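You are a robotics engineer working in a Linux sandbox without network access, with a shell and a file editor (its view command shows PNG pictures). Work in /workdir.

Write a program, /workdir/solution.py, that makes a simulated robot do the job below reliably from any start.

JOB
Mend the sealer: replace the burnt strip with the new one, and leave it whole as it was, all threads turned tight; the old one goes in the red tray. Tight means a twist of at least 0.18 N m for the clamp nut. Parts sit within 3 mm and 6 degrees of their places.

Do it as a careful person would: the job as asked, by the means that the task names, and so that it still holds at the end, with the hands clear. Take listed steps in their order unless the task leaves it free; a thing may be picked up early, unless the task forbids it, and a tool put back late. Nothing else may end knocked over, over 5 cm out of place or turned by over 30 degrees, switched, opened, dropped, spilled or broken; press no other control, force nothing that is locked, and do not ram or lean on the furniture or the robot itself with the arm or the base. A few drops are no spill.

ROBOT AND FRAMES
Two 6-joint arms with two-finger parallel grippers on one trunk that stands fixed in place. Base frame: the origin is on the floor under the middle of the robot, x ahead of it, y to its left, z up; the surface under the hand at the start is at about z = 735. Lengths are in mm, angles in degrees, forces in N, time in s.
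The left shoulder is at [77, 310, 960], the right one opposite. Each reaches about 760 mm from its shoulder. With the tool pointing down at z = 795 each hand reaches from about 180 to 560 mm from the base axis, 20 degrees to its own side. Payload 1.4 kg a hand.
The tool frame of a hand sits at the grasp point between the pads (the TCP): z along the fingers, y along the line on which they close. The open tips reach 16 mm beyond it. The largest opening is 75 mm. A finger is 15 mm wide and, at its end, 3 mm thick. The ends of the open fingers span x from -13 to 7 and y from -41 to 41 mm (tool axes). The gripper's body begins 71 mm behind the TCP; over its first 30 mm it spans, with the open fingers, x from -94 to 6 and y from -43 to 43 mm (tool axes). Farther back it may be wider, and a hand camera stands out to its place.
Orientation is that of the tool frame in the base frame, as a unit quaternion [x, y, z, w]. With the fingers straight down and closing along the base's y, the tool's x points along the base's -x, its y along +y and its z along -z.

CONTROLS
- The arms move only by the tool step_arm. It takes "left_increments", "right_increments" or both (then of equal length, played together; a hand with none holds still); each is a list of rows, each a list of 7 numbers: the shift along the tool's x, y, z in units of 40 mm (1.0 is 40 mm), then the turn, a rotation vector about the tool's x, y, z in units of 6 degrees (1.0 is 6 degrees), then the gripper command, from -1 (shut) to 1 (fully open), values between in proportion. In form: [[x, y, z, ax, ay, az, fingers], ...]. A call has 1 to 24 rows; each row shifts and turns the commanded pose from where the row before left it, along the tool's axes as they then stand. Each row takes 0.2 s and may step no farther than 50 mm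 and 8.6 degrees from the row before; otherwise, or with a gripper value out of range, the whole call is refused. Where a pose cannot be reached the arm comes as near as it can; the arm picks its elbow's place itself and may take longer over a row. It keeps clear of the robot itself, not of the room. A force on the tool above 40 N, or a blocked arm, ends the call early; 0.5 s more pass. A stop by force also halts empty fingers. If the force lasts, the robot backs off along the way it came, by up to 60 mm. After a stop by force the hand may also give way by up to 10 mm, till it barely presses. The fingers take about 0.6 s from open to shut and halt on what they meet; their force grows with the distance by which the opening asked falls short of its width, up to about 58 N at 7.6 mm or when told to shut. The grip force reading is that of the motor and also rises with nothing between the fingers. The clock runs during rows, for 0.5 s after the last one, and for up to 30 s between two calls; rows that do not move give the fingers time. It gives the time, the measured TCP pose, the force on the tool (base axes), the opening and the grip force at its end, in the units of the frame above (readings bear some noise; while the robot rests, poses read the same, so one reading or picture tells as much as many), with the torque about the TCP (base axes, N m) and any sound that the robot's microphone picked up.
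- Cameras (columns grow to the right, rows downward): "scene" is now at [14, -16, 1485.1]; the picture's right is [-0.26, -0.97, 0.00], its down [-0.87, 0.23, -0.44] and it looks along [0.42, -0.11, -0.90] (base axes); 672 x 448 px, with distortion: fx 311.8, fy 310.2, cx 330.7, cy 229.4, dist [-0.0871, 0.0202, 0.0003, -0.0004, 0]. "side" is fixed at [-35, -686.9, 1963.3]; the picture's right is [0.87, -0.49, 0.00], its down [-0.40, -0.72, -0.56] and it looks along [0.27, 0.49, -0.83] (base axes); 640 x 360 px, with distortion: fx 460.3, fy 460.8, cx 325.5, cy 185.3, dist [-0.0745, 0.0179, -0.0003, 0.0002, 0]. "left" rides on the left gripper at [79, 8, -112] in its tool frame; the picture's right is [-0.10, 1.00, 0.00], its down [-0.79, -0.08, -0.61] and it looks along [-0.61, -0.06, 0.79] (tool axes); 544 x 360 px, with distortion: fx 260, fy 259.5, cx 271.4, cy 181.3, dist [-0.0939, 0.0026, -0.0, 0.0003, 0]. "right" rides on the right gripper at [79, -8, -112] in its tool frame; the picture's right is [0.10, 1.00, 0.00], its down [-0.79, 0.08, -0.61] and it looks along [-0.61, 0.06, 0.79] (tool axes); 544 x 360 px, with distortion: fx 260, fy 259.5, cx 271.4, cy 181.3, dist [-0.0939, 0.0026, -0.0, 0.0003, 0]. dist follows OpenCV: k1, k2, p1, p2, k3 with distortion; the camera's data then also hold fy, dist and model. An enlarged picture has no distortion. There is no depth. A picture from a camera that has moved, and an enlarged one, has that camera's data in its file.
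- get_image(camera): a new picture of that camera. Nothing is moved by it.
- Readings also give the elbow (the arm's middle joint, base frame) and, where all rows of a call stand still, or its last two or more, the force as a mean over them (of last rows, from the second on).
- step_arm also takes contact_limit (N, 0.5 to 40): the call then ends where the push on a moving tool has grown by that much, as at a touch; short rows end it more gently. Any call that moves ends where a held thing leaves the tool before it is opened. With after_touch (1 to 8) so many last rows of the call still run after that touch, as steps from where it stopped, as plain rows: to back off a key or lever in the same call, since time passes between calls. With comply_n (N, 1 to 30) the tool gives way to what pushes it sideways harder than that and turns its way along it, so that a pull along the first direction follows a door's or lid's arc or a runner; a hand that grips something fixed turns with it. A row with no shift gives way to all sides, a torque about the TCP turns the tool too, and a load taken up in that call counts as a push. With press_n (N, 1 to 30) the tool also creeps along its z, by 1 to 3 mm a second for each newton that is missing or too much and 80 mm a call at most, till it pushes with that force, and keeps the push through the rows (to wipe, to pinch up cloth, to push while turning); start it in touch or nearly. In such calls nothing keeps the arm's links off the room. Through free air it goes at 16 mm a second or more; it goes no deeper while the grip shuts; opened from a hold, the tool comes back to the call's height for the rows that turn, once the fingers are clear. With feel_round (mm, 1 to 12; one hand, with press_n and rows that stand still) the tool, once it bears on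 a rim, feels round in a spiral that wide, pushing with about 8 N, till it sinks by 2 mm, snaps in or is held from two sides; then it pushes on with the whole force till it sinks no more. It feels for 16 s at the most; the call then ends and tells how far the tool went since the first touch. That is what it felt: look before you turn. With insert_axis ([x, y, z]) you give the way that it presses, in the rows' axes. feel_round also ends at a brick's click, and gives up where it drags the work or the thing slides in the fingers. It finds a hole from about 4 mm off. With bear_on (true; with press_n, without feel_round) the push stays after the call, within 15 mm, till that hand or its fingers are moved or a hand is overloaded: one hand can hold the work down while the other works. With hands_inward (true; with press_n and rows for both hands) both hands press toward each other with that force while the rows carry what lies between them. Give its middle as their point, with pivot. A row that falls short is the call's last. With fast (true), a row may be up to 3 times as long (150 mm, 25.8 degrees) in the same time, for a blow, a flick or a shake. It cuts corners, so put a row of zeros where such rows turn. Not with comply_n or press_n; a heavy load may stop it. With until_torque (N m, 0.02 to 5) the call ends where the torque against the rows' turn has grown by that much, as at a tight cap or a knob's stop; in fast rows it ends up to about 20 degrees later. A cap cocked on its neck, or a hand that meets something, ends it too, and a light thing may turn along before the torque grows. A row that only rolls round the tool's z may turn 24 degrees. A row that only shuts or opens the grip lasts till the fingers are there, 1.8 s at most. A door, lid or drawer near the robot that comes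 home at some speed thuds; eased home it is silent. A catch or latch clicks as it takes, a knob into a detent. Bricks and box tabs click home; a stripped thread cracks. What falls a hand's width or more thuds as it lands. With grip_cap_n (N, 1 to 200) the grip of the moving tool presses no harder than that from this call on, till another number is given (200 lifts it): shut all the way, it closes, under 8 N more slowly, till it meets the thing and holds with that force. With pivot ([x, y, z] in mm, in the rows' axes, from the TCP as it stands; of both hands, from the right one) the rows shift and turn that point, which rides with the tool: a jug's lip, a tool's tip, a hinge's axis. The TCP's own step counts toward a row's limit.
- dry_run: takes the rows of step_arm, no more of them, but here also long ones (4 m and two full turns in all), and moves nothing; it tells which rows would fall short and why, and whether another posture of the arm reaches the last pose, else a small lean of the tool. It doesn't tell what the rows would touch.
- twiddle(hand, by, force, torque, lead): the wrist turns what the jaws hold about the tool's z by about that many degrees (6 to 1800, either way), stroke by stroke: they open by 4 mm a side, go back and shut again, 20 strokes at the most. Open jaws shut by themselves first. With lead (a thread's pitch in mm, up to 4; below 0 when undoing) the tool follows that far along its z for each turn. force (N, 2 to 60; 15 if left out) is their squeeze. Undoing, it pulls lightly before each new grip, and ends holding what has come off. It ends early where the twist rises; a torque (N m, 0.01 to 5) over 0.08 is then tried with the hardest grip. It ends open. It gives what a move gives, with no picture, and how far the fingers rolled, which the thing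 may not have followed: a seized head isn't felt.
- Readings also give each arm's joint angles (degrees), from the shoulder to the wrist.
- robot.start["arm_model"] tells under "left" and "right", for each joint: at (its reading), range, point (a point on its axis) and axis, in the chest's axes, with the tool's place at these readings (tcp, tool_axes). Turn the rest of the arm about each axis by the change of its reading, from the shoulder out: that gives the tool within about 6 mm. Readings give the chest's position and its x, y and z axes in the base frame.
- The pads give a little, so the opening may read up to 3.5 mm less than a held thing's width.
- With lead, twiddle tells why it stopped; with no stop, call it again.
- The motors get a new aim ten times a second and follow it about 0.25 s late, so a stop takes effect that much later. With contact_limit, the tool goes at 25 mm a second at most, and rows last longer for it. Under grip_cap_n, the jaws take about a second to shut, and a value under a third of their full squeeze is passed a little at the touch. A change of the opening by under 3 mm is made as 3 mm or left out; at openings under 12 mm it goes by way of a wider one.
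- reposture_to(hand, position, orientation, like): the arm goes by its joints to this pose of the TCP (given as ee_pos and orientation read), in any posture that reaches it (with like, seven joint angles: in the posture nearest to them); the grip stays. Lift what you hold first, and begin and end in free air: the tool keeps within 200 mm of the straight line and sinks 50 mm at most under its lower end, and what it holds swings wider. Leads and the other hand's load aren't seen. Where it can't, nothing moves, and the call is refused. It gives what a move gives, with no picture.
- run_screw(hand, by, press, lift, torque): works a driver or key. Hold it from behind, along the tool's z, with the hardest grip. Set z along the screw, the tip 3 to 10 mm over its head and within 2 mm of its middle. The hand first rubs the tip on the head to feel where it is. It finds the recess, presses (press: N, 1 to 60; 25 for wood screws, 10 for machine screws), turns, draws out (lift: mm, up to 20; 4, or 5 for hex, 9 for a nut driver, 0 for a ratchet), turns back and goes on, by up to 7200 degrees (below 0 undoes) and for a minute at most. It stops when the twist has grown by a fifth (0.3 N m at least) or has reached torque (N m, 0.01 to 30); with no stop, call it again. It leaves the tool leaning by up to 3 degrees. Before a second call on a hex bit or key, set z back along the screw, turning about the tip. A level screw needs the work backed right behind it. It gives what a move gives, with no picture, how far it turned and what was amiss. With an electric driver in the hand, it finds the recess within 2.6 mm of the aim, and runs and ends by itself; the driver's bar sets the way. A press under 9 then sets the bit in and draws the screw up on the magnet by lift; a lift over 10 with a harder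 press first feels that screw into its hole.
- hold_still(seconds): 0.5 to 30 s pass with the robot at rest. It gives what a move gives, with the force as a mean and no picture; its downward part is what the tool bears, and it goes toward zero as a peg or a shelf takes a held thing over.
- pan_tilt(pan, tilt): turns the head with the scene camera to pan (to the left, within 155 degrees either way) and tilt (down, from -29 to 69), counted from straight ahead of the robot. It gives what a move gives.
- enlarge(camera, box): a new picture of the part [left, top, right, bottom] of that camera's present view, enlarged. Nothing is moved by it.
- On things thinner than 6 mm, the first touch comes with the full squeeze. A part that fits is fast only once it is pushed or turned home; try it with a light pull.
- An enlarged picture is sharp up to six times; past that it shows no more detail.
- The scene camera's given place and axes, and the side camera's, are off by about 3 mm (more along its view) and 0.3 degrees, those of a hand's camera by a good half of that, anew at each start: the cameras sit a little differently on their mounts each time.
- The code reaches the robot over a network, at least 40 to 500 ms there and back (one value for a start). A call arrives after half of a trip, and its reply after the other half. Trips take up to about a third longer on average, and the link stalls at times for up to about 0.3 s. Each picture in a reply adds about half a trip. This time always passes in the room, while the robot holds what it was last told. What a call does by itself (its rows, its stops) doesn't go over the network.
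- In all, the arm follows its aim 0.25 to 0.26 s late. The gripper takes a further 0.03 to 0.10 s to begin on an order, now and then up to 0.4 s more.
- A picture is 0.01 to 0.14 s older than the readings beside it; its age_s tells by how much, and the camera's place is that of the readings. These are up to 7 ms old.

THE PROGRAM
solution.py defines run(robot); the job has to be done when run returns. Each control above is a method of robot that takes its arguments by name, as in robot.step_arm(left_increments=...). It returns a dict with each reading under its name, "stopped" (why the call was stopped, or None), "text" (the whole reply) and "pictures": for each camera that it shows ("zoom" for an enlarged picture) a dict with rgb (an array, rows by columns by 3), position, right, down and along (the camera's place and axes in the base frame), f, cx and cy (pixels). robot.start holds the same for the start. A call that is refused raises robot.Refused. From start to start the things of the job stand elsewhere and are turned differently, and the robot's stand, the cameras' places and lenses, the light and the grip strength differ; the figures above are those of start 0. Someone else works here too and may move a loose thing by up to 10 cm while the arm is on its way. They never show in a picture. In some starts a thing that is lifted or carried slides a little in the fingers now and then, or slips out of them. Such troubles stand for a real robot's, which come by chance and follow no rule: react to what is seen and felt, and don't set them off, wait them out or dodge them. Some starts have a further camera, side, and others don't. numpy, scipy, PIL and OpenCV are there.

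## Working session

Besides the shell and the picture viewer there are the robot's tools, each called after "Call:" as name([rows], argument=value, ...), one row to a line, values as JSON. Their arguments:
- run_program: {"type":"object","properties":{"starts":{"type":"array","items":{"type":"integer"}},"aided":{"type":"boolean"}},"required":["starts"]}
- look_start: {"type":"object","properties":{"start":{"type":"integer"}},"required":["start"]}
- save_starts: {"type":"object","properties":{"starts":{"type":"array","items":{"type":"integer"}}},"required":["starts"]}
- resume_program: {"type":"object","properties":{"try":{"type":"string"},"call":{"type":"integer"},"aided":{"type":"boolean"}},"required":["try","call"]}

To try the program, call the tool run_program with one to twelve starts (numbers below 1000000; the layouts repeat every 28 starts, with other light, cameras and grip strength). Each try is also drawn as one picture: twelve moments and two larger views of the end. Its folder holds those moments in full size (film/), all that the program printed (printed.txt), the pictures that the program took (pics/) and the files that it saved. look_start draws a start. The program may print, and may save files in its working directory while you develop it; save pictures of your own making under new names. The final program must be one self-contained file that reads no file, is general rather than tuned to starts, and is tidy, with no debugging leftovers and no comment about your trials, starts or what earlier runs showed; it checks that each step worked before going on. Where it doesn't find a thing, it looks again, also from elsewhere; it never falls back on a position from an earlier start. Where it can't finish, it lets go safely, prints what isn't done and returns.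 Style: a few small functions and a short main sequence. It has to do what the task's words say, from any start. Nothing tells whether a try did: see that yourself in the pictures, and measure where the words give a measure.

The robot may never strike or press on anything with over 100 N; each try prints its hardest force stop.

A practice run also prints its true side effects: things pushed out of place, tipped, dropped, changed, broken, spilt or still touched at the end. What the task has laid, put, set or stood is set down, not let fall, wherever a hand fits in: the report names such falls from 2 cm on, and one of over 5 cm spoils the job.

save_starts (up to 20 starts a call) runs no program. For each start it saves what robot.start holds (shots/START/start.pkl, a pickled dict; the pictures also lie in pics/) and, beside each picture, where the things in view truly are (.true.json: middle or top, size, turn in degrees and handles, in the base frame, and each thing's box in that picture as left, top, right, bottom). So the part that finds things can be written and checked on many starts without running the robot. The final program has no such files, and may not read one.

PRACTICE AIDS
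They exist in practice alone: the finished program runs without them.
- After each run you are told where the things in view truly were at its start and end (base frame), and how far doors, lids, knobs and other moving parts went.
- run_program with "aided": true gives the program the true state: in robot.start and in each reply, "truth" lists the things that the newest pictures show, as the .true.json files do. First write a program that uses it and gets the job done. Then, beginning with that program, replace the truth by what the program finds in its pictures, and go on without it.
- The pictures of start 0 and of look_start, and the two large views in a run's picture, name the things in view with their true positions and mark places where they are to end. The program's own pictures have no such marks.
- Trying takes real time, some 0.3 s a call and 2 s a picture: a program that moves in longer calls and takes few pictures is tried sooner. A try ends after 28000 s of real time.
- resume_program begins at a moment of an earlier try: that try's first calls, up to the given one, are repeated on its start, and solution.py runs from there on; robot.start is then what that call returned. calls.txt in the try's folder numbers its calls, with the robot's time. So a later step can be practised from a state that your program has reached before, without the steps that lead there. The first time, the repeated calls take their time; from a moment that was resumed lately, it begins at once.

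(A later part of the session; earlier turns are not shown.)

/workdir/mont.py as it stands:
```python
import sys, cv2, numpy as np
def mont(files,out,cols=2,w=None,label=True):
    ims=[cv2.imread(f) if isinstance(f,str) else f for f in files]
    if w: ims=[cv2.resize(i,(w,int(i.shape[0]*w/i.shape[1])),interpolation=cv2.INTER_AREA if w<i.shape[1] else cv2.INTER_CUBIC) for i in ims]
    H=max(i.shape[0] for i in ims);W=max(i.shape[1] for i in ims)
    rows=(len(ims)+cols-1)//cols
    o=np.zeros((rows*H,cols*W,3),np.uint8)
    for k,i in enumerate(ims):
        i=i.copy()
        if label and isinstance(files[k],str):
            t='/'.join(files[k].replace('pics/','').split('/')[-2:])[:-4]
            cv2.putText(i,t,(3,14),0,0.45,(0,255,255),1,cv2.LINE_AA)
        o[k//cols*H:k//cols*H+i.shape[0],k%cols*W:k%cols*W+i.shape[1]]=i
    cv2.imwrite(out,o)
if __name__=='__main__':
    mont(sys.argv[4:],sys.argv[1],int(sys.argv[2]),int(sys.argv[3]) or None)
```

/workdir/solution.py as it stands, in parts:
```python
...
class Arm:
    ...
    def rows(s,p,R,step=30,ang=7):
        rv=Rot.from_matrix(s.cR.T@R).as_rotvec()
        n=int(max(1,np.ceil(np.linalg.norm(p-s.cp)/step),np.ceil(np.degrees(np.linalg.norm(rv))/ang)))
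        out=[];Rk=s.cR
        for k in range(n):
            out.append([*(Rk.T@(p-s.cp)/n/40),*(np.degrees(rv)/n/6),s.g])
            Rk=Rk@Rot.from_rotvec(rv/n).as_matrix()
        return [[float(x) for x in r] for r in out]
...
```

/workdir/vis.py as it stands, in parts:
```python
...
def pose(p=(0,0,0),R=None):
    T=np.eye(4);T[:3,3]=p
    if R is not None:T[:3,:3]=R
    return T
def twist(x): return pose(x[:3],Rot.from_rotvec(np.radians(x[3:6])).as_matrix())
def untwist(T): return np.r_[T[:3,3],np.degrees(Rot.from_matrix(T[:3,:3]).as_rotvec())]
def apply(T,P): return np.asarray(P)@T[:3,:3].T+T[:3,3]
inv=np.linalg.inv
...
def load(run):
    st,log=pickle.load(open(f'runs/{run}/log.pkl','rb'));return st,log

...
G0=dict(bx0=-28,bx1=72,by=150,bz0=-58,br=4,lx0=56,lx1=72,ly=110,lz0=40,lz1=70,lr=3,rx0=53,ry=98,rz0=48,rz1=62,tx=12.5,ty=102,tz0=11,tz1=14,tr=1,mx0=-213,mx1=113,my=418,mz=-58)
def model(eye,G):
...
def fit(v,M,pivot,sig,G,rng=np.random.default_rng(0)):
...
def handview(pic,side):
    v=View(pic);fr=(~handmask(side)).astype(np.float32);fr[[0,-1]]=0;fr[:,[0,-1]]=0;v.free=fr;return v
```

View /workdir/tmp/005_start0.png

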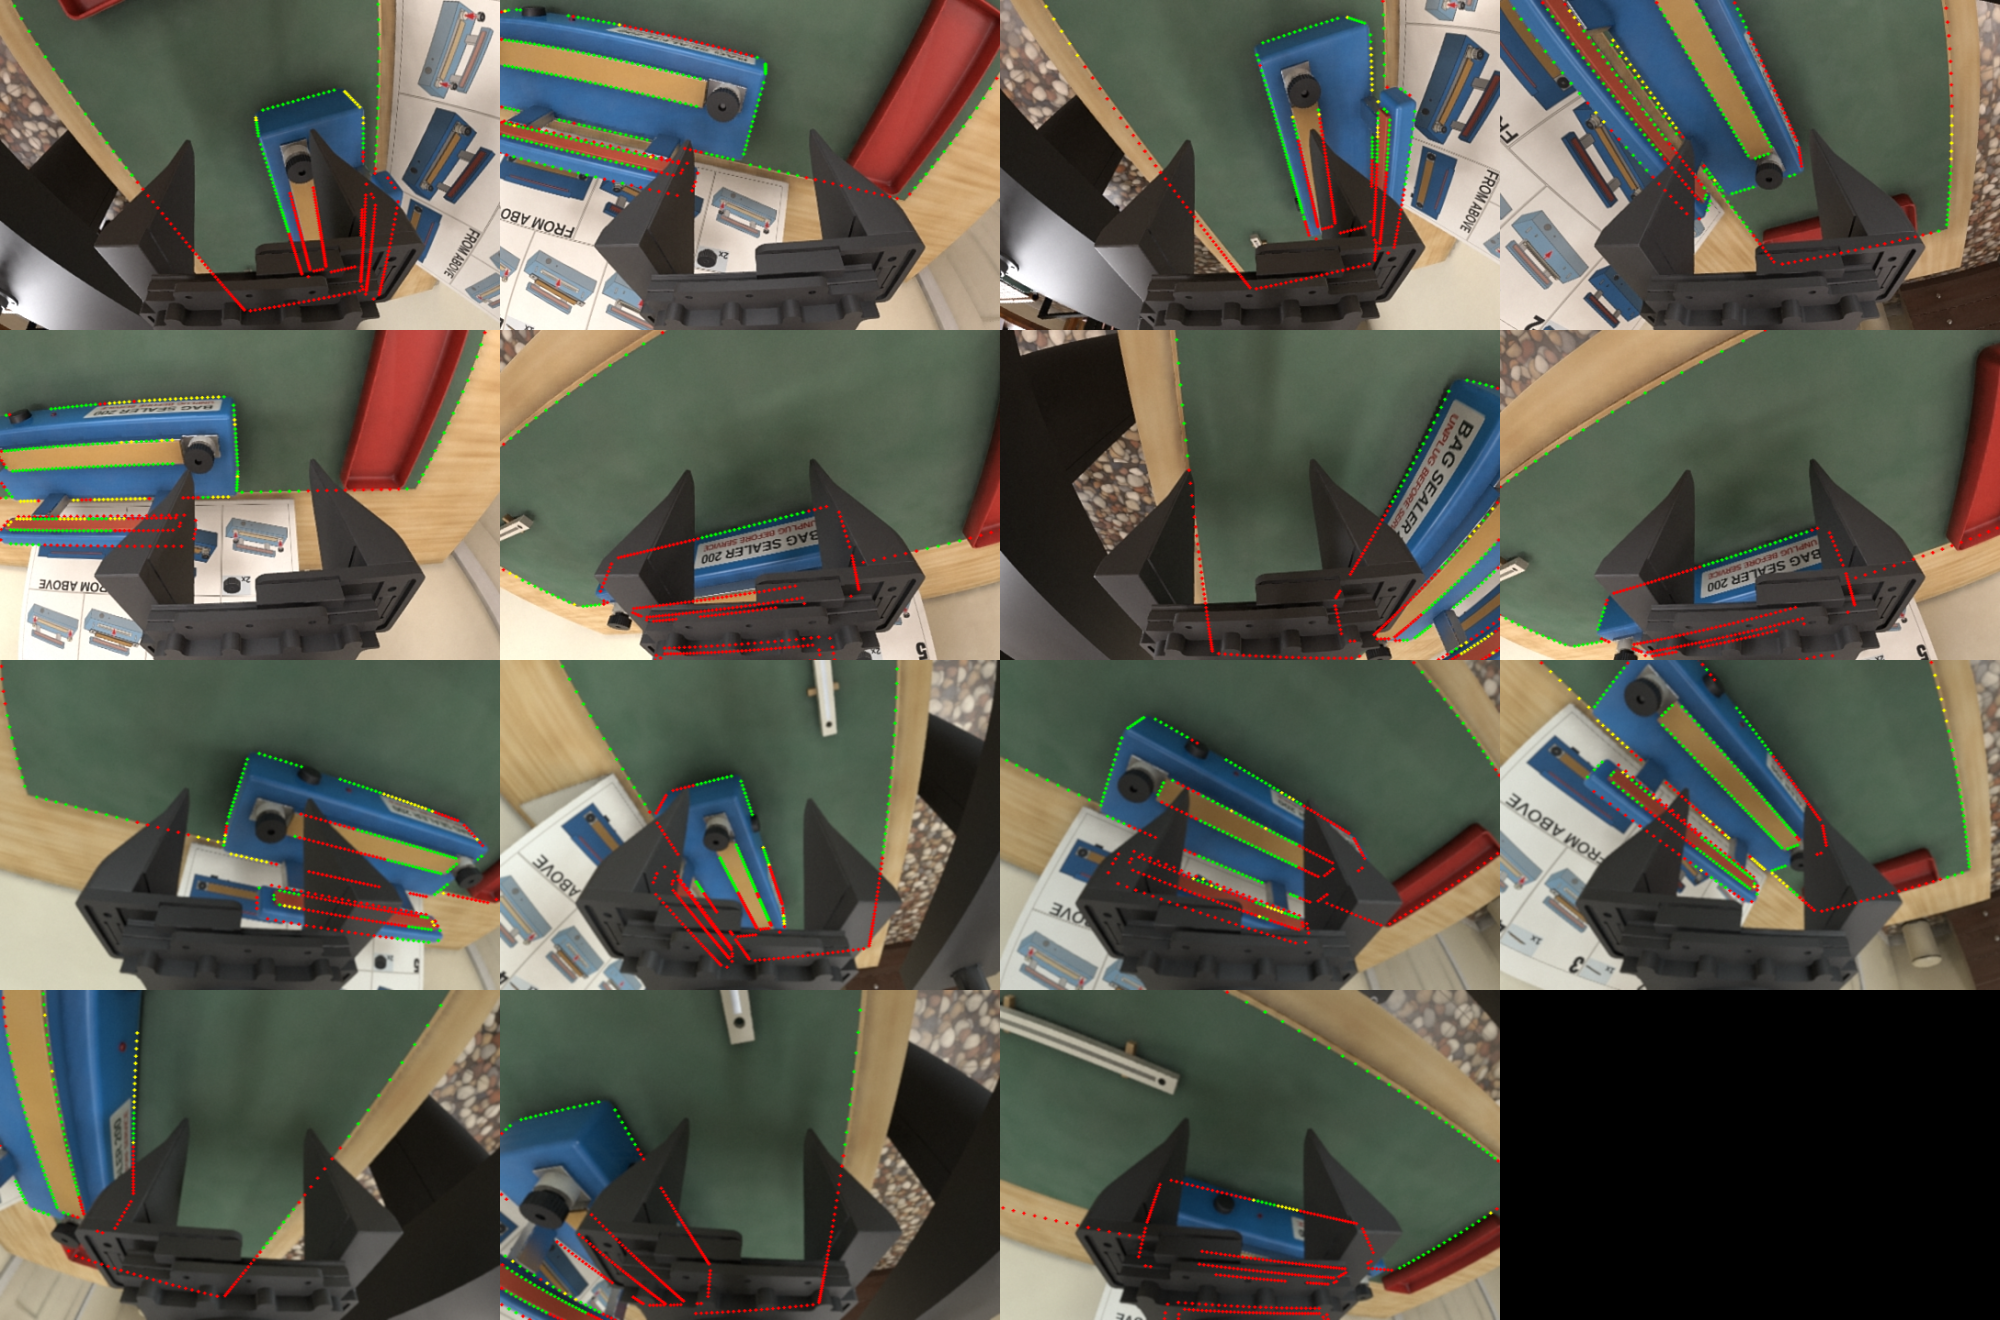

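```bash
cd /workdir; cat > ba.py <<'E'
from vis import *
import sys,json
out=pickle.load(open('tmp/fits.pkl','rb'))
G=dict(G0);keys=[k for k in G if k not in('tx','tz1','bz0')]
items=[d for r in out.values() for d in r]
for it in range(4):
    H=np.eye(len(keys))*.3;b=np.zeros(len(keys));rs=[]
    for d in items:
        v=d['v'];piv=apply(inv(d['S']),d['T'][:3,3])
        f=d['f']=fit(v,inv(v.T)@d['S'] ,piv,[8,8,8,3.5,3.5,3],G)
        if (f['ok']&(abs(f['r'])<1)).sum()<110:continue
        M=f['M'];eye=inv(M)[:3,3];Jg=[]
        base=model(eye,G);P0=np.concatenate([p[2][0] for p in base]);D0=np.concatenate([p[2][2] for p in base])
        idx=np.array([np.argmin(((P0-p)**2).sum(1)) for p in f['E'][0]]);bad=False
        for k in keys:
            for eps in(.001,-.001):
                P1=np.concatenate([p[2][0] for p in model(eye,{**G,k:G[k]+eps})])
                if len(P1)==len(P0):break
            else: bad=True;break
            Jg.append((((P1-P0)[idx]/eps)*f['J'][:,:3]).sum(1))
        if bad:continue
        Jg=np.array(Jg).T;w=f['ok']/(1+(f['r']/.6)**2);J=f['J']
        A=inv(J.T@(J*w[:,None])+np.eye(6)*.01);B=J.T@(Jg*w[:,None])
        H+=Jg.T@(Jg*w[:,None])-B.T@A@B;b+=Jg.T@(w*f['r'])-B.T@A@(J.T@(w*f['r']));rs+=list(f['r'][f['ok']])
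    dx=np.linalg.solve(H,b)
    for k,x in zip(keys,dx):G[k]=round(G[k]+float(x)*1.2,3)+.0003
    print(np.median(np.abs(rs)),{k:round(x,2) for k,x in G.items()})
print(dict(zip(keys,np.sqrt(np.diag(inv(H))).round(2).tolist())))
json.dump(G,open('tmp/G.json','w'))
E
time python3 ba.py
```

```text
0.31591066091981235 {'bx0': -29.59, 'bx1': 72.13, 'by': 152.29, 'bz0': -58, 'br': 7.74, 'lx0': 56.35, 'lx1': 72.82, 'ly': 110.78, 'lz0': 40.31, 'lz1': 70.42, 'lr': 3.67, 'rx0': 52.91, 'ry': 98.85, 'rz0': 48.7, 'rz1': 62.48, 'tx': 12.5, 'ty': 102.49, 'tz0': 11.23, 'tz1': 14, 'tr': -0.05, 'mx0': -214.26, 'mx1': 112.84, 'my': 423.67, 'mz': -60.48}
0.20785020154812067 {'bx0': -30.37, 'bx1': 72.44, 'by': 153.51, 'bz0': -58, 'br': 8.74, 'lx0': 56.74, 'lx1': 73.28, 'ly': 111.42, 'lz0': 40.63, 'lz1': 70.57, 'lr': 3.48, 'rx0': 53.25, 'ry': 99.49, 'rz0': 48.86, 'rz1': 62.77, 'tx': 12.5, 'ty': 103.11, 'tz0': 11.1, 'tz1': 14, 'tr': -0.18, 'mx0': -215.77, 'mx1': 113.35, 'my': 427.15, 'mz': -61.49}
0.18199327651152727 {'bx0': -30.51, 'bx1': 72.69, 'by': 154.16, 'bz0': -58, 'br': 8.92, 'lx0': 56.9, 'lx1': 73.61, 'ly': 111.88, 'lz0': 40.81, 'lz1': 70.7, 'lr': 3.61, 'rx0': 53.4, 'ry': 99.89, 'rz0': 48.97, 'rz1': 62.93, 'tx': 12.5, 'ty': 103.11, 'tz0': 11.14, 'tz1': 14, 'tr': -0.32, 'mx0': -216.32, 'mx1': 114.0, 'my': 428.77, 'mz': -62.04}
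0.1816413159780383 {'bx0': -30.57, 'bx1': 72.89, 'by': 154.61, 'bz0': -58, 'br': 8.92, 'lx0': 57.0, 'lx1': 73.92, 'ly': 112.24, 'lz0': 40.92, 'lz1': 70.92, 'lr': 3.88, 'rx0': 53.54, 'ry': 100.19, 'rz0': 49.1, 'rz1': 63.12, 'tx': 12.5, 'ty': 103.12, 'tz0': 11.25, 'tz1': 14, 'tr': -0.48, 'mx0': -216.75, 'mx1': 114.42, 'my': 429.87, 'mz': -62.29}
{'bx0': 0.08, 'bx1': 0.18, 'by': 0.28, 'br': 0.21, 'lx0': 0.15, 'lx1': 0.26, 'ly': 0.26, 'lz0': 0.22, 'lz1': 0.22, 'lr': 0.48, 'rx0': 0.14, 'ry': 0.22, 'rz0': 0.15, 'rz1': 0.17, 'ty': 1.83, 'tz0': 0.21, 'tr': 0.18, 'mx0': 0.39, 'mx1': 0.39, 'my': 0.81, 'mz': 0.35}
real	1m8.492s
user	2m13.027s
sys	0m2.527s
```

```bash
cd /workdir; export OMP_NUM_THREADS=1 OPENBLAS_NUM_THREADS=1; sed -i "s/^G=dict(G0);keys=.*/G={k:v*150\/154.6+.0137 for k,v in json.load(open('tmp\/G.json')).items()};G.update(by=150.013,tz1=14,bz0=-58,tr=.3,tz0=11,mz=-58.5);keys=[k for k in G if k not in('by','tz1','tr')]/; s/\*1.2,3)/*1.4,3)/" ba.py; time python3 ba.py
```

```text
0.25660726656222477 {'bx0': -29.84, 'bx1': 70.11, 'by': 150.01, 'bz0': -53.47, 'br': 5.93, 'lx0': 55.71, 'lx1': 71.76, 'ly': 109.17, 'lz0': 40.81, 'lz1': 69.45, 'lr': 2.74, 'rx0': 52.19, 'ry': 97.54, 'rz0': 48.4, 'rz1': 61.95, 'tx': 12.61, 'ty': 101.56, 'tz0': 11.57, 'tz1': 14, 'tr': 0.3, 'mx0': -210.81, 'mx1': 110.51, 'my': 417.07, 'mz': -58.92}
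0.17141658755921543 {'bx0': -29.77, 'bx1': 69.94, 'by': 150.01, 'bz0': -53.54, 'br': 5.45, 'lx0': 55.63, 'lx1': 71.88, 'ly': 109.38, 'lz0': 40.79, 'lz1': 69.63, 'lr': 3.15, 'rx0': 52.17, 'ry': 97.65, 'rz0': 48.47, 'rz1': 62.1, 'tx': 12.55, 'ty': 101.64, 'tz0': 11.36, 'tz1': 14, 'tr': 0.3, 'mx0': -210.7, 'mx1': 110.67, 'my': 417.04, 'mz': -58.69}
0.16902314255267556 {'bx0': -29.82, 'bx1': 69.93, 'by': 150.01, 'bz0': -53.52, 'br': 5.43, 'lx0': 55.62, 'lx1': 71.91, 'ly': 109.39, 'lz0': 40.81, 'lz1': 69.67, 'lr': 3.19, 'rx0': 52.17, 'ry': 97.65, 'rz0': 48.5, 'rz1': 62.15, 'tx': 12.55, 'ty': 101.65, 'tz0': 11.35, 'tz1': 14, 'tr': 0.3, 'mx0': -210.83, 'mx1': 110.69, 'my': 417.28, 'mz': -58.75}
0.16696438357956306 {'bx0': -29.82, 'bx1': 69.93, 'by': 150.01, 'bz0': -53.51, 'br': 5.42, 'lx0': 55.64, 'lx1': 71.94, 'ly': 109.39, 'lz0': 40.8, 'lz1': 69.66, 'lr': 3.2, 'rx0': 52.19, 'ry': 97.66, 'rz0': 48.49, 'rz1': 62.14, 'tx': 12.56, 'ty': 101.66, 'tz0': 11.35, 'tz1': 14, 'tr': 0.3, 'mx0': -210.83, 'mx1': 110.63, 'my': 417.22, 'mz': -58.67}
{'bx0': 0.06, 'bx1': 0.11, 'bz0': 0.15, 'br': 0.23, 'lx0': 0.09, 'lx1': 0.2, 'ly': 0.14, 'lz0': 0.19, 'lz1': 0.16, 'lr': 0.44, 'rx0': 0.08, 'ry': 0.11, 'rz0': 0.1, 'rz1': 0.1, 'tx': 0.03, 'ty': 0.11, 'tz0': 0.09, 'mx0': 0.2, 'mx1': 0.3, 'my': 0.48, 'mz': 0.31}
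real	1m7.782s
user	1m5.021s
sys	0m2.223s
```

```bash
cd /workdir; export OMP_NUM_THREADS=1 OPENBLAS_NUM_THREADS=1; cat > t2.py <<'E'
from vis import *
import sys,time,re,json
G=json.load(open('tmp/G.json'))
CAM={'left':twist([79.01,7.76,-111.57,-28.45,-31.39,91.78]),'right':twist([78.84,-7.73,-112.47,-30.57,-27.74,81.08])}
def axes(m,q):
    R=np.eye(3);t=np.array([0,0,960.]);o=[]
    for a,p,ax,qq in zip(m['at'],m['point'],m['axis'],q):
        ax=np.array(ax);p=np.array(p)
        if not ax.any(): continue
        o.append((R@p+t,R@ax))
        r=Rot.from_rotvec(ax/np.linalg.norm(ax)*np.radians(qq-a)).as_matrix()
        t=t+R@(p-r@p);R=R@r
    return o,pose(R@m['tcp']+t,R@np.array(m['tool_axes']).T)
if __name__=='__main__':
  out={}
  for run in ['005_start0','005_start12','005_start21','005_start7']:
    st,log=load(run);c=np.array([t for t in st['truth'] if t['name']=='strip cover'][0]['centre']);S=pose([c[0],c[1],804])
    L=[l for l in open(f'runs/{run}/printed.txt') if ' cmd ' in l];out[run]=[]
    for (k,r),l in zip(log[2:],L):
        num=[np.array(x.split(),float) for x in re.findall(r'\[([^\]]+)\]',l)]
        v=handview(r['pictures'][k],k);C=CAM[k];T=v.T@inv(C);piv=apply(inv(S),T[:3,3])
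        f=fit(v,inv(v.T)@S,piv,[8,8,8,3.5,3.5,3],G);Tt=S@inv(f['M'])@inv(C)
        e=np.r_[Tt[:3,3]-T[:3,3],np.degrees(Rot.from_matrix(Tt[:3,:3]@T[:3,:3].T).as_rotvec())]
        q=np.insert(num[-1],2,0);ax,Tk=axes(st['arm_model'][k],q)
        J=np.array([np.r_[np.radians(np.cross(a,T[:3,3]-p)),a] for p,a in ax]).T
        n=(f['ok']&(abs(f['r'])<1)).sum()
        out[run].append(dict(k=k,e=e,J=J,ax=ax,q=num[-1],T=T,cov=f['cov'],n=n,read=num[0]+num[1],cmd=num[0],rot=num[2],Tk=Tk))
        if run in sys.argv and n>110:print(k[0],num[-1].round(),np.linalg.solve(J,e),T[:3,3]-num[0]-num[1],Tk[:3,3]-T[:3,3])
  pickle.dump(out,open('tmp/errs.pkl','wb'))
E
python3 t2.py 005_start0
```

```text
l [29. 45. 62. 76. 92. 94.] [ 0.88 -1.98  2.86 -2.98  1.14  0.95] [-0.02 -0.03 -0.18] [ 0.25 -0.02  0.18]
l [26. 37. 77. 64. 87. 14.] [ 1.04 -2.28  2.91 -2.81  1.03  0.91] [-0.07  0.71 -0.13] [ 0.13 -0.79  0.51]
l [22. 50. 52. 80. 85. 42.] [ 0.84 -2.36  3.49 -3.24  0.91  0.61] [ 0.1   0.62 -0.  ] [-0.32 -1.11 -0.14]
l [29. 35. 79. 70. 89. 88.] [ 0.91 -1.83  2.24 -2.66  0.93  0.95] [ 0.09  0.2  -0.09] [-0.59 -0.48  0.11]
l [ 31.  35.  77.  70.  86. -40.] [ 0.58 -1.82  2.32 -2.73  0.81  0.72] [-0.28  0.14 -0.37] [ 0.35 -0.55  0.4 ]
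l [ 37.  32.  80.  67.  87. -66.] [ 0.76 -1.27  1.63 -2.31  0.87  0.96] [-0.39  0.41 -0.21] [ 0.25 -0.34 -0.22]
l [28. 49. 54. 82. 90. 93.] [ 1.17 -2.22  3.42 -3.36  1.15  0.98] [-0.26  0.49 -0.49] [ 0.17 -0.22  0.67]
l [22. 39. 70. 70. 93. 48.] [ 1.03 -2.28  3.01 -2.87  0.86  0.87] [-0.25  0.34 -0.16] [-0.26 -0.47  0.05]
l [ 33.  42.  66.  70.  89. 102.] [ 0.89 -1.95  2.81 -3.    1.29  0.96] [-0.09  0.23 -0.27] [-0.06 -0.31  0.47]
l [ 36.  40.  72.  69.  91. -24.] [ 0.7  -1.81  2.6  -2.87  0.82  0.86] [-0.2   0.19  0.04] [ 0.21 -0.53  0.35]
l [27. 45. 57. 76. 92. 36.] [ 1.07 -2.46  3.52 -3.16  0.98  0.72] [-0.18  0.3  -0.08] [ 0.15 -0.27  0.29]
l [24. 39. 70. 71. 90. 28.] [ 0.82 -2.55  3.48 -3.22  0.91  0.6 ] [-0.3   0.33  0.05] [ 0.09 -0.14 -0.08]
l [36. 46. 60. 73. 88. 50.] [ 0.93 -1.77  2.5  -2.69  1.2   1.  ] [-0.24  0.28  0.12] [ 0.07 -0.49  0.3 ]
l [ 45.  37.  93.  48.  86. -36.] [ 0.78 -1.41  1.93 -2.63  1.24  0.94] [-0.2   0.22 -0.22] [ 0.05 -0.45  0.05]
l [ 32.  30. 104.  49.  86.  46.] [ 1.28 -2.06  2.38 -2.86  1.15  1.12] [-0.07  0.56  0.09] [ 0.17 -0.67  0.47]
l [ 30.  17. 120.  44.  92.  35.] [ 1.37 -2.38  2.31 -2.45  1.08  1.14] [-0.13  0.33  0.3 ] [ 0.29 -0.41  0.08]
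r [ 30.  35.  82.  65.  95. -63.] [ 0.8  -3.22  4.23 -3.84  0.28  0.74] [1.57 0.44 0.04] [-2.05 -0.38 -0.2 ]
r [ 26.  47.  52.  80.  87. -14.] [ 0.98 -4.84  7.69 -5.91  0.52  0.67] [1.35 0.59 0.17] [-1.52 -0.57 -0.12]
r [15. 33. 87. 61. 91.  4.] [ 0.88 -3.48  4.21 -3.67  0.33  0.51] [ 1.51  0.77 -0.14] [-1.62 -0.54  0.13]
r [26. 35. 78. 67. 87. 26.] [ 0.79 -2.88  3.51 -3.4   0.41  0.51] [1.25 0.62 0.09] [-1.41 -0.37 -0.39]
r [11. 33. 80. 65. 88. 29.] [ 0.71 -4.    5.03 -4.24  0.57  0.54] [1.33 0.85 0.07] [-1.4  -0.93  0.09]
r [ 15.  23.  96.  62.  89. -54.] [ 0.41 -3.56  3.83 -3.4   0.11  0.28] [1.66 0.62 0.06] [-1.39 -0.78  0.22]
r [31. 41. 66. 78. 90. -2.] [ 1.   -3.53  5.02 -4.67  0.34  0.98] [1.63 0.77 0.17] [-1.46 -0.41 -0.35]
r [ 28.  29.  91.  58.  93. -31.] [ 1.14 -3.21  3.87 -3.54  0.31  0.77] [ 1.56  0.54 -0.12] [-1.94 -0.49 -0.05]
r [30. 41. 71. 72. 89.  3.] [ 0.85 -2.63  3.65 -3.66  0.46  0.84] [ 1.59  0.42 -0.23] [-1.68 -0.24  0.07]
r [ 18.  27.  88.  59.  88. -64.] [ 0.76 -3.41  4.   -3.52  0.47  0.37] [ 1.74 -0.47 -0.17] [-1.57  0.19 -0.19]
r [29. 33. 84. 61. 93. -9.] [ 0.88 -3.11  3.94 -3.68  0.31  0.78] [ 1.58  0.56 -0.27] [-1.68 -0.79 -0.26]
r [ 34.  35.  73.  66.  92. -13.] [ 1.08 -3.28  4.45 -4.04  0.6   0.99] [ 1.29  1.15 -0.21] [-1.32 -1.23 -0.27]
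r [18. 31. 88. 59. 95. 18.] [ 1.04 -3.41  4.06 -3.56  0.38  0.66] [1.34 0.68 0.09] [-1.42 -0.47 -0.23]
r [ 32.  26.  92.  58.  94. -57.] [ 0.97 -3.13  3.65 -3.39  0.45  0.89] [1.59 0.49 0.17] [-1.4  -0.61 -0.19]
r [ 44.  17. 125.  36.  93. -44.] [ 2.02 -2.97  2.77 -2.66  0.63  1.5 ] [1.55 0.68 0.09] [-1.56 -0.88 -0.16]
r [ 16.  18. 126.  32.  92.  66.] [ 1.17 -3.38  3.11 -2.88  0.56  0.81] [ 1.29  0.76 -0.06] [-1.2  -0.76  0.12]
r [ 21.  19. 116.  47.  91.  80.] [ 1.35 -3.18  3.02 -3.08  0.53  1.09] [1.62 0.86 0.22] [-1.92 -0.85 -0.2 ]
```

```bash
cd /workdir; cat > t3.py <<'E'
from vis import *
import sys
out=pickle.load(open('tmp/errs.pkl','rb'))
def design(d,mode):
    J,ax,T=d['J'],d['ax'],d['T'];R=T[:3,:3]
    cols=[J];sig=[3]*6
    cam=T[:3,:3]@[79,0,-112]
    Mt=np.vstack([R,np.zeros((3,3))]);Mr=np.vstack([np.radians(np.cross(R.T,-cam).T),R])
    cols+=[Mt,Mr];sig+=[1.5]*3+[.3]*3
    com=T[:3,3]+R@[-40,0,-130]
    lever=lambda j,P:np.cross(P-ax[j][0],[0,0,-1])@ax[j][1]/100
    if 'g' in mode:
        t2=lever(1,com)*.5+lever(1,ax[2][0])*.5;t3=lever(2,com);t4=lever(3,com);t5=lever(4,com)
        cols+=[(J[:,1]*t2)[:,None],(J[:,2]*t3)[:,None],(J[:,3]*t4)[:,None],(J[:,4]*t5)[:,None]];sig+=[1]*4
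    if 'b' in mode:
        cols+=[np.eye(6)];sig+=[3]*3+[1]*3
    if 's' in mode:
        cols+=[J*(d['q']-[25,35,80,60,90,0])/100];sig+=[2]*6
    if 'c' in mode:
        e=np.r_[d['read']-d['cmd'],d['rot']];dq=np.linalg.solve(J,e)
        cols+=[J*np.tanh(dq/.1)];sig+=[.3]*6
    return np.hstack(cols),np.array(sig)
for mode in sys.argv[1:]:
  print('mode',mode);allr=[]
  for run,D in out.items():
    for k in('left','right'):
        ds=[d for d in D if d['k']==k and d['n']>70];w=np.ones(len(ds))
        for it in range(6):
            H=0;b=0
            for d,ww in zip(ds,w):
                A,sig=design(d,mode);W=inv(d['cov']+np.diag([.3]*3+[.1]*3)**2)*ww;H=H+A.T@W@A;b=b+A.T@W@d['e']
            x=np.linalg.solve(H+np.diag(1/sig**2),b)
            r=np.array([d['e']-design(d,mode)[0]@x for d in ds])
            w=np.array([1/(1+ri@inv(d['cov']+np.diag([.3]*3+[.1]*3)**2)@ri/20) for ri,d in zip(r,ds)])
        g=np.array([d['n']>130 for d in ds]);allr+=list(r[g])
        if mode==sys.argv[-1]:print(run[9:],k[0],r[g].std(0),x)
  print('all',np.std(allr,0),np.median(np.abs(allr),0)*1.48)
E
python3 t3.py - b gb gs gc g
```

```text
mode -
all [0.97 1.43 0.93 0.17 0.16 0.19] [1.01 0.93 0.81 0.14 0.12 0.24]
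mode b
all [0.58 1.26 0.55 0.15 0.15 0.19] [0.57 0.92 0.46 0.14 0.14 0.21]
mode gb
all [0.53 1.24 0.48 0.13 0.14 0.19] [0.5  0.8  0.43 0.09 0.13 0.22]
mode gs
all [0.82 1.33 0.56 0.16 0.14 0.17] [0.89 0.68 0.56 0.11 0.13 0.18]
mode gc
all [0.76 1.33 0.53 0.16 0.16 0.15] [0.63 0.72 0.52 0.1  0.15 0.14]
mode g
0 l [0.85 0.99 0.64 0.1  0.07 0.17] [ 0.91 -2.75  1.9  -2.15  0.98  0.73  1.19  0.77  1.49  0.14 -0.04 -0.07  0.38 -0.04  0.83  2.14]
0 r [0.96 1.14 0.59 0.14 0.21 0.14] [ 0.89 -4.91  3.37 -3.32  0.41  0.73  1.26  0.71  0.17  0.05 -0.14 -0.03  0.8   0.01  1.07  1.47]
12 l [0.64 0.85 0.54 0.06 0.19 0.17] [ 0.45 -1.15  0.18 -0.74  0.87  1.11 -1.81  1.1   2.21 -0.05 -0.16 -0.1   0.23  0.16  1.02  1.98]
12 r [0.48 0.51 0.69 0.13 0.11 0.15] [ 0.57 -1.34  1.19 -1.05  1.61 -0.03  1.01  0.83 -0.46 -0.19  0.06 -0.08  0.25 -0.21  1.1   1.25]
21 l [0.64 1.91 0.61 0.21 0.16 0.23] [-1.13 -1.01  1.05  0.22 -0.66  7.18  1.26 -0.11 -3.    0.11 -0.06 -0.07  0.26 -0.15  1.56  0.66]
21 r [0.87 1.81 0.45 0.18 0.13 0.19] [ 1.43 -1.06  0.18 -1.08  2.28  0.32  0.96 -0.1  -0.93 -0.1  -0.08  0.03  0.19  0.22  1.97  0.38]
7 l [1.18 1.56 0.58 0.17 0.12 0.23] [ 1.5   0.67 -1.4  -1.52  2.88 -2.12 -2.22  0.72 -0.13  0.03 -0.11 -0.04 -0.14  0.49 -0.47  1.59]
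7 r [1.13 1.49 0.56 0.17 0.16 0.17] [ 0.88  1.16 -1.75  0.39  1.35 -2.45  0.29  1.66  1.96  0.02  0.05 -0.2  -0.17  0.33  0.29  1.79]
all [0.89 1.38 0.59 0.15 0.16 0.19] [0.98 0.91 0.61 0.1  0.14 0.23]
```

```bash
cd /workdir
cat > lib1.py <<'E'
import json
G={'bx0': -29.82, 'bx1': 69.93, 'by': 150.01, 'bz0': -53.51, 'br': 5.42, 'lx0': 55.64, 'lx1': 71.94, 'ly': 109.39, 'lz0': 40.8, 'lz1': 69.66, 'lr': 3.2, 'rx0': 52.19, 'ry': 97.66, 'rz0': 48.49, 'rz1': 62.14, 'tx': 12.56, 'ty': 101.66, 'tz0': 11.35, 'tz1': 14, 'tr': 0.3, 'mx0': -210.83, 'mx1': 110.63, 'my': 417.22, 'mz': -58.67}
CAM={'left':twist([79.01,7.76,-111.57,-28.45,-31.39,91.78]),'right':twist([78.84,-7.73,-112.47,-30.57,-27.74,81.08])}
LOG=open('log.txt','w')
def log(*a): print(*a,file=LOG,flush=True)
def down(yaw,lean=(0,0,0)):
    return Rot.from_rotvec(np.radians(lean)).as_matrix()@Rot.from_euler('z',yaw,degrees=True).as_matrix()@np.diag([-1.,1,-1])
def nudge(T,e): return pose(T[:3,3]+e[:3],twist(e)[:3,:3]@T[:3,:3])
def gap(A,B): return np.r_[A[:3,3]-B[:3,3],untwist(A@inv(B))[3:]]
def chain(m,q):
    T=pose((0,0,960.));o=[]
    for a,p,ax,qq in zip(m['at'],m['point'],m['axis'],q):
        if not any(ax): continue
        o.append((apply(T,p),T[:3,:3]@ax))
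        T=T@pose(p)@twist(np.r_[0,0,0,np.multiply(ax,qq-a)])@pose(np.negative(p))
    return o,T@pose(m['tcp'],np.array(m['tool_axes']).T)
class Arm:
    def __init__(s,robot,side,S):
        s.robot,s.side,s.S=robot,side,S;s.model=robot.start['arm_model'][side]
        s.read(robot.start);s.cmd=s.T.copy();s.g=1.
        s.x=np.zeros(19);s.P=np.diag(np.array([2,2,2,2,2,3]+[.5,.5,1,1]+[3,3,3]+[1,1,1,.2,.2,.2])**2.)
    def read(s,r):
        s.r=r;k=s.side
        s.T=pose(r[k+'_ee_pos'],Rot.from_quat(r[k+'_orientation']).as_matrix())
        s.F=np.array(r[k+'_force']);s.M=np.array(r[k+'_moment']);s.open=r[k+'_opening'];s.q=np.array(r[k+'_joint angles'])
    def design(s):
        ax,T=chain(s.model,s.q);J=np.array([np.r_[np.radians(np.cross(a,T[:3,3]-p)),a] for p,a in ax]).T
        com=apply(T,[-40,0,-130]);lever=[np.cross(com-p,[0,0,-.01])@a for p,a in ax]
        return np.c_[J,(J*lever)[:,1:5],np.eye(6)[:,:3],np.eye(6)]
    def true(s): return nudge(s.T,s.design()@s.x)
    def step(s,cmd,step=30,ang=7,still=0,**kw):
        rv=untwist(inv(s.cmd)@cmd)[3:];d=cmd[:3,3]-s.cmd[:3,3]
        n=int(max(1,np.ceil(np.linalg.norm(d)/step),np.ceil(np.linalg.norm(rv)/ang)));R=s.cmd[:3,:3];rows=[]
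        for k in range(n):
            rows.append([*map(float,R.T@d/n/40),*map(float,rv/n/6),s.g]);R=R@twist(np.r_[0,0,0,rv/n])[:3,:3]
        rows+=[[0,0,0,0,0,0,s.g]]*still;T0=s.T
        for i in range(0,len(rows),24):
            r=s.robot.step_arm(**{s.side+'_increments':rows[i:i+24]},**kw)
            if r['stopped']:log('STOP',r['text']);break
        s.cmd=cmd;s.read(r)
        m=min(1,np.linalg.norm(gap(s.T,T0))/15)
        s.P[13:,13:]+=m*np.diag([.7,.7,.5,.12,.12,.15])**2
        return r
    def go(s,goal,**kw):
        return s.step(nudge(goal,-s.design()@s.x),**kw)
    def settle(s,goal,tol=.4,n=12):
        for k in range(n):
            e=gap(goal,s.true())
            if np.linalg.norm(e[:3])<tol and np.linalg.norm(e[3:])<.5:break
            s.step(nudge(s.cmd,e*.8))
        log('settle',k,gap(goal,s.true()))
    def look(s):
        r=s.robot.get_image(camera=s.side);v=handview(r['pictures'][s.side],s.side);A=s.design();T=s.true();cov=A@s.P@A.T
        f=fit(v,inv(T@CAM[s.side])@s.S,apply(inv(s.S),T[:3,3]),np.sqrt(np.diag(cov))*1.5,G)
        e=gap(s.S@inv(f['M'])@inv(CAM[s.side]),T);K=s.P@A.T@inv(cov+f['cov']);s.x=s.x+K@e;s.P=s.P-K@A@s.P
        log('look',e,(f['ok']&(abs(f['r'])<1)).sum(),'at',gap(s.true(),s.S@pose((0,0,0),down(0))));s.truth=r.get('truth')
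        return v
    def grip(s,mm,**kw):
        s.g=mm/37.5-1;r=s.step(s.cmd,still=2,**kw);log('grip',mm,s.open,r[s.side+'_gripper_force'],s.F)
    def show(s,tag=''):
        log(tag,'true',gap(s.true(),s.S)[:3],'lag',gap(s.T,s.cmd),'F',s.F,'M',s.M,'open',s.open,'q',s.q[[0,1,3,4,5,6]])
def things(r,*names): return [(t['name'],t['centre'],t['yaw'],t['tilt']) for t in r['truth'] if 'centre' in t and any(n in t['name'] for n in names)]
def setup(robot):
    c=np.array([t for t in robot.start['truth'] if t['name']=='strip cover'][0]['centre']);S=pose([c[0],c[1],804])
    return S,Arm(robot,'left',S),Arm(robot,'right',S)
E
cat > exp.py <<'E'
def run(robot):
    S,L,R=setup(robot)
    at=lambda x,y,z,yaw:S@pose((x,y,z),down(yaw))
    R.go(at(-30,-120,110,20));R.look()
    R.go(at(0,-120,80,90));R.look()
    R.go(at(0,-120,55,90));R.settle(at(0,-120,55,90));R.look();R.settle(at(0,-120,55,90));R.look()
    R.grip(45)
    for z in (50,45,40,37,34.5):
        R.step(nudge(R.cmd,gap(at(0,-120,z,90),R.true())));R.show()
    R.settle(at(0,-120,34.5,90));R.look()
    robot.enlarge(camera='right',box=[200,110,344,205])
    for k in range(3):
        r=robot.twiddle(hand='right',by=-720,force=30,lead=-1.0);R.read(r);log(r['text']);R.show()
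        r=robot.enlarge(camera='right',box=[200,110,344,205]);log(things(r,'nut'))
        R.look()
E
cat vis.py lib1.py exp.py > solution.py
```

```text
(no output)
```

Call:
run_program(starts=[0], aided=true)

```text
start 0: the program ran to its end; ended at 206 s after 54 calls; force stops 0; side effects: sealer nut1 is still touched; picture: runs/006_start0/film.png
truly, at the start (base frame, mm): new strip middle [310.0, -320.0, 759.0], turned -90.0 degrees; strip cover middle [445.0, -50.0, 811.0], turned -90.0 degrees; clamp collar middle [445.0, 70.0, 813.0], turned -90.0 degrees; clamp collar middle [445.0, -170.0, 813.0], turned -90.0 degrees; clamp nut middle [445.0, 70.0, 826.0], turned -90.0 degrees; clamp nut middle [445.0, -170.0, 826.0], turned -90.0 degrees; red tray top [415.0, 280.0, 750.0], turned -90.0 degrees; scrap tray middle [415.0, 280.0, 759.0], turned -90.0 degrees
truly, at the end (base frame, mm): new strip middle [310.0, -320.0, 759.0], turned -90.0 degrees; strip cover middle [444.0, -50.0, 811.0], turned -90.0 degrees; clamp collar middle [445.0, 70.0, 813.0], turned -90.0 degrees; clamp collar middle [445.0, -169.0, 813.0], turned -91.0 degrees; clamp nut middle [445.0, 70.0, 826.0], turned -90.0 degrees; clamp nut middle [445.0, -170.0, 827.0], turned -32.0 degrees; red tray top [415.0, 280.0, 750.0], turned -90.0 degrees; bag sealer middle [462.0, -50.0, 810.0], turned -90.0 degrees; green work board middle [395.0, -50.0, 744.0], turned -90.0 degrees; sealer leaflet middle [673.0, -29.0, 868.0], turned -90.0 degrees; scrap tray middle [415.0, 280.0, 759.0], turned -90.0 degrees
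```

```bash
cd /workdir; D=$(ls -d runs/* | tail -1); grep -v 'right_\|head pan' $D/log.txt; tail -12 $D/calls.txt;  python3 mont.py tmp/a.png 3 0 $(ls $D/pics/*.png | tail -9)
```

```text
look [-1.29  4.47  3.34  0.72 -3.17 -0.08] 169 at [ -34.06 -117.15  115.78    0.23   -3.38   19.94]
look [-0.4  -2.01 -2.24 -0.11  0.04  0.09] 163 at [   0.19 -121.61   84.56   -0.12   -0.61   89.68]
settle 6 [ 0.18 -0.33  0.07  0.1  -0.11 -0.08]
look [ 0.   -0.09 -0.65  0.07  0.08  0.04] 138 at [  -0.22 -119.72   54.37    0.09    0.18   90.11]
settle 11 [ 0.74  0.43 -0.96  0.05 -0.17  0.29]
look [ 0.3   0.55  0.09  0.04 -0.08  0.1 ] 139 at [  -0.44 -119.89   56.03    0.07    0.09   89.79]
grip 45 45.0 0.1 [ 0.5  0.2 -0.3]
 true [   1.58 -119.46   53.74] lag [-0.04 -0.38 -0.61  0.06 -0.09  0.09] F [2.4 1.3 1.2] M [ 0.05 -0.01 -0.02] open 45.0 q [ 23.7  40.4  78.7  63.5  89.6 -66.2]
 true [   1.49 -118.44   51.47] lag [ 1.44  1.16  5.83  0.22 -0.64  0.2 ] F [-0.7 -1.5  2. ] M [-0.02  0.04  0.04] open 45.0 q [ 23.8  40.6  78.9  63.   89.6 -66.2]
 true [  -0.3  -120.55   39.23] lag [ 1.03  0.62  5.11  0.29 -0.79  0.15] F [-0.8  0.4  2.4] M [-0.01  0.03  0.02] open 45.0 q [ 23.6  41.3  80.7  61.   89.6 -66.2]
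 true [  -0.47 -120.34   36.41] lag [ 0.53  0.27  4.53  0.27 -0.69  0.02] F [-0.8  0.   1.9] M [0.02 0.03 0.  ] open 45.0 q [ 23.6  41.7  80.7  60.8  89.5 -66.2]
 true [  -0.46 -120.33   34.29] lag [ 0.06 -0.07  4.35  0.25 -0.42 -0.03] F [-1.9 -1.6  0.6] M [ 0.    0.06 -0.03] open 45.0 q [ 23.7  42.   80.7  60.7  89.5 -66.2]
settle 11 [-0.25 -0.39 -0.43 -0.06 -0.19  0.13]
look [-0.98 -0.12 -0.68  0.04  0.07  0.1 ] 113 at [  -0.75 -119.71   34.34    0.25    0.13   89.95]
clock: 110.7
left_ee_pos: [266.6, 454.3, 991.0]
left_orientation: [-0.003, 1.0, 0.006, -0.001]
left_force: [0.1, -0.6, 0.1]
left_mean force: [-0.04, 0.04, 0.07]
left_moment: [-0.03, 0.01, 0.01]
left_opening: 75.0
left_gripper_force: 0.0
left_joint angles: [-31.3, 4.6, 0.0, 97.4, 77.8, 90.6, -31.0]
left_elbow: [94.9, 321.1, 1223.1]
chest position: [-0.2, -0.1, 960.0]
chest axes: [[1.0, 0.0, 0.0001], [0.0, 1.0, 0.0001], [-0.0001, -0.0001, 1.0]]
fingers rolled: -36.0
strokes: 3
 true [ -14.1  -138.24   26.7 ] lag [-16.91 -17.59 -13.87  -1.63   2.93  50.5 ] F [-0.3 -2.3  3.7] M [ 0.12 -0.07  0.03] open 74.6 q [  23.4   32.    99.6   52.6   93.  -116.9]
[('clamp nut', [445.0, 70.0, 826.0], -90.0, 0), ('clamp nut', [445.0, -170.0, 827.0], -53.0, 0)]
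look [ 1.6  -1.74  1.74 -0.35  0.08 -0.31] 140 at [ -12.45 -139.76   27.97   -2.18    4.44  140.11]
clock: 175.3
left_ee_pos: [266.6, 454.3, 991.0]
left_orientation: [-0.003, 1.0, 0.006, -0.001]
left_force: [0.1, -0.2, -0.3]
left_mean force: [0.07, -0.14, -0.09]
left_moment: [0.0, -0.04, 0.01]
left_opening: 75.0
left_gripper_force: 0.0
left_joint angles: [-31.3, 4.6, 0.0, 97.4, 77.8, 90.6, -31.0]
left_elbow: [94.9, 321.1, 1223.1]
chest position: [-0.1, 0.0, 960.0]
chest axes: [[1.0, 0.0, 0.0], [0.0, 1.0, 0.0], [0.0, 0.0, 1.0]]
fingers rolled: -3.0
strokes: 3
 true [  -2.1  -119.78   33.97] lag [-4.91  0.41 -7.47  1.86 -2.76 13.82] F [-0.7 -1.1  0.9] M [0.   0.   0.03] open 74.6 q [ 24.1  35.7  91.4  51.6  89.2 -79.6]
[('clamp nut', [445.0, 70.0, 826.0], -90.0, 0), ('clamp nut', [445.0, -170.0, 827.0], -38.0, 0)]
look [ 0.72 -0.3  -0.19 -0.03 -0.13  0.03] 113 at [  -1.47 -119.81   33.86   -1.86   -4.56  103.51]
clock: 205.3
left_ee_pos: [266.6, 454.3, 991.0]
left_orientation: [-0.003, 1.0, 0.006, -0.001]
left_force: [-0.6, -0.1, -0.6]
left_moment: [0.01, 0.0, -0.01]
left_opening: 75.0
left_gripper_force: 0.1
left_joint angles: [-31.3, 4.6, 0.0, 97.4, 77.8, 90.6, -31.0]
left_elbow: [94.9, 321.1, 1223.1]
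chest position: [-0.1, 0.0, 960.0]
chest axes: [[1.0, 0.0, 0.0], [0.0, 1.0, 0.0], [0.0, 0.0, 1.0]]
fingers rolled: -7.0
strokes: 3
stopped: the arm has no room for the strokes
 true [  -0.5  -122.35   33.69] lag [-4.31 -1.29 -8.17  2.16 -0.89 37.08] F [-1.3 -2.  -0.3] M [ 0.02  0.14 -0.06] open 25.8 q [  23.7   33.7   94.8   52.    88.9 -103.3]
[('clamp nut', [445.0, 70.0, 826.0], -90.0, 0), ('clamp nut', [445.0, -170.0, 827.0], -32.0, 0)]
look [ 0.13  0.21 -0.02  0.1  -0.07  0.06] 105 at [  -0.43 -122.26   33.69   -1.24   -2.78  126.85]
43 37.8 s step_arm
44 37.9 s get_image
45 38.2 s enlarge
46 110.7 s twiddle
47 110.8 s enlarge
48 111.0 s get_image
49 175.3 s twiddle
50 175.4 s enlarge
51 175.6 s get_image
52 205.3 s twiddle
53 205.5 s enlarge
54 205.6 s get_image
```

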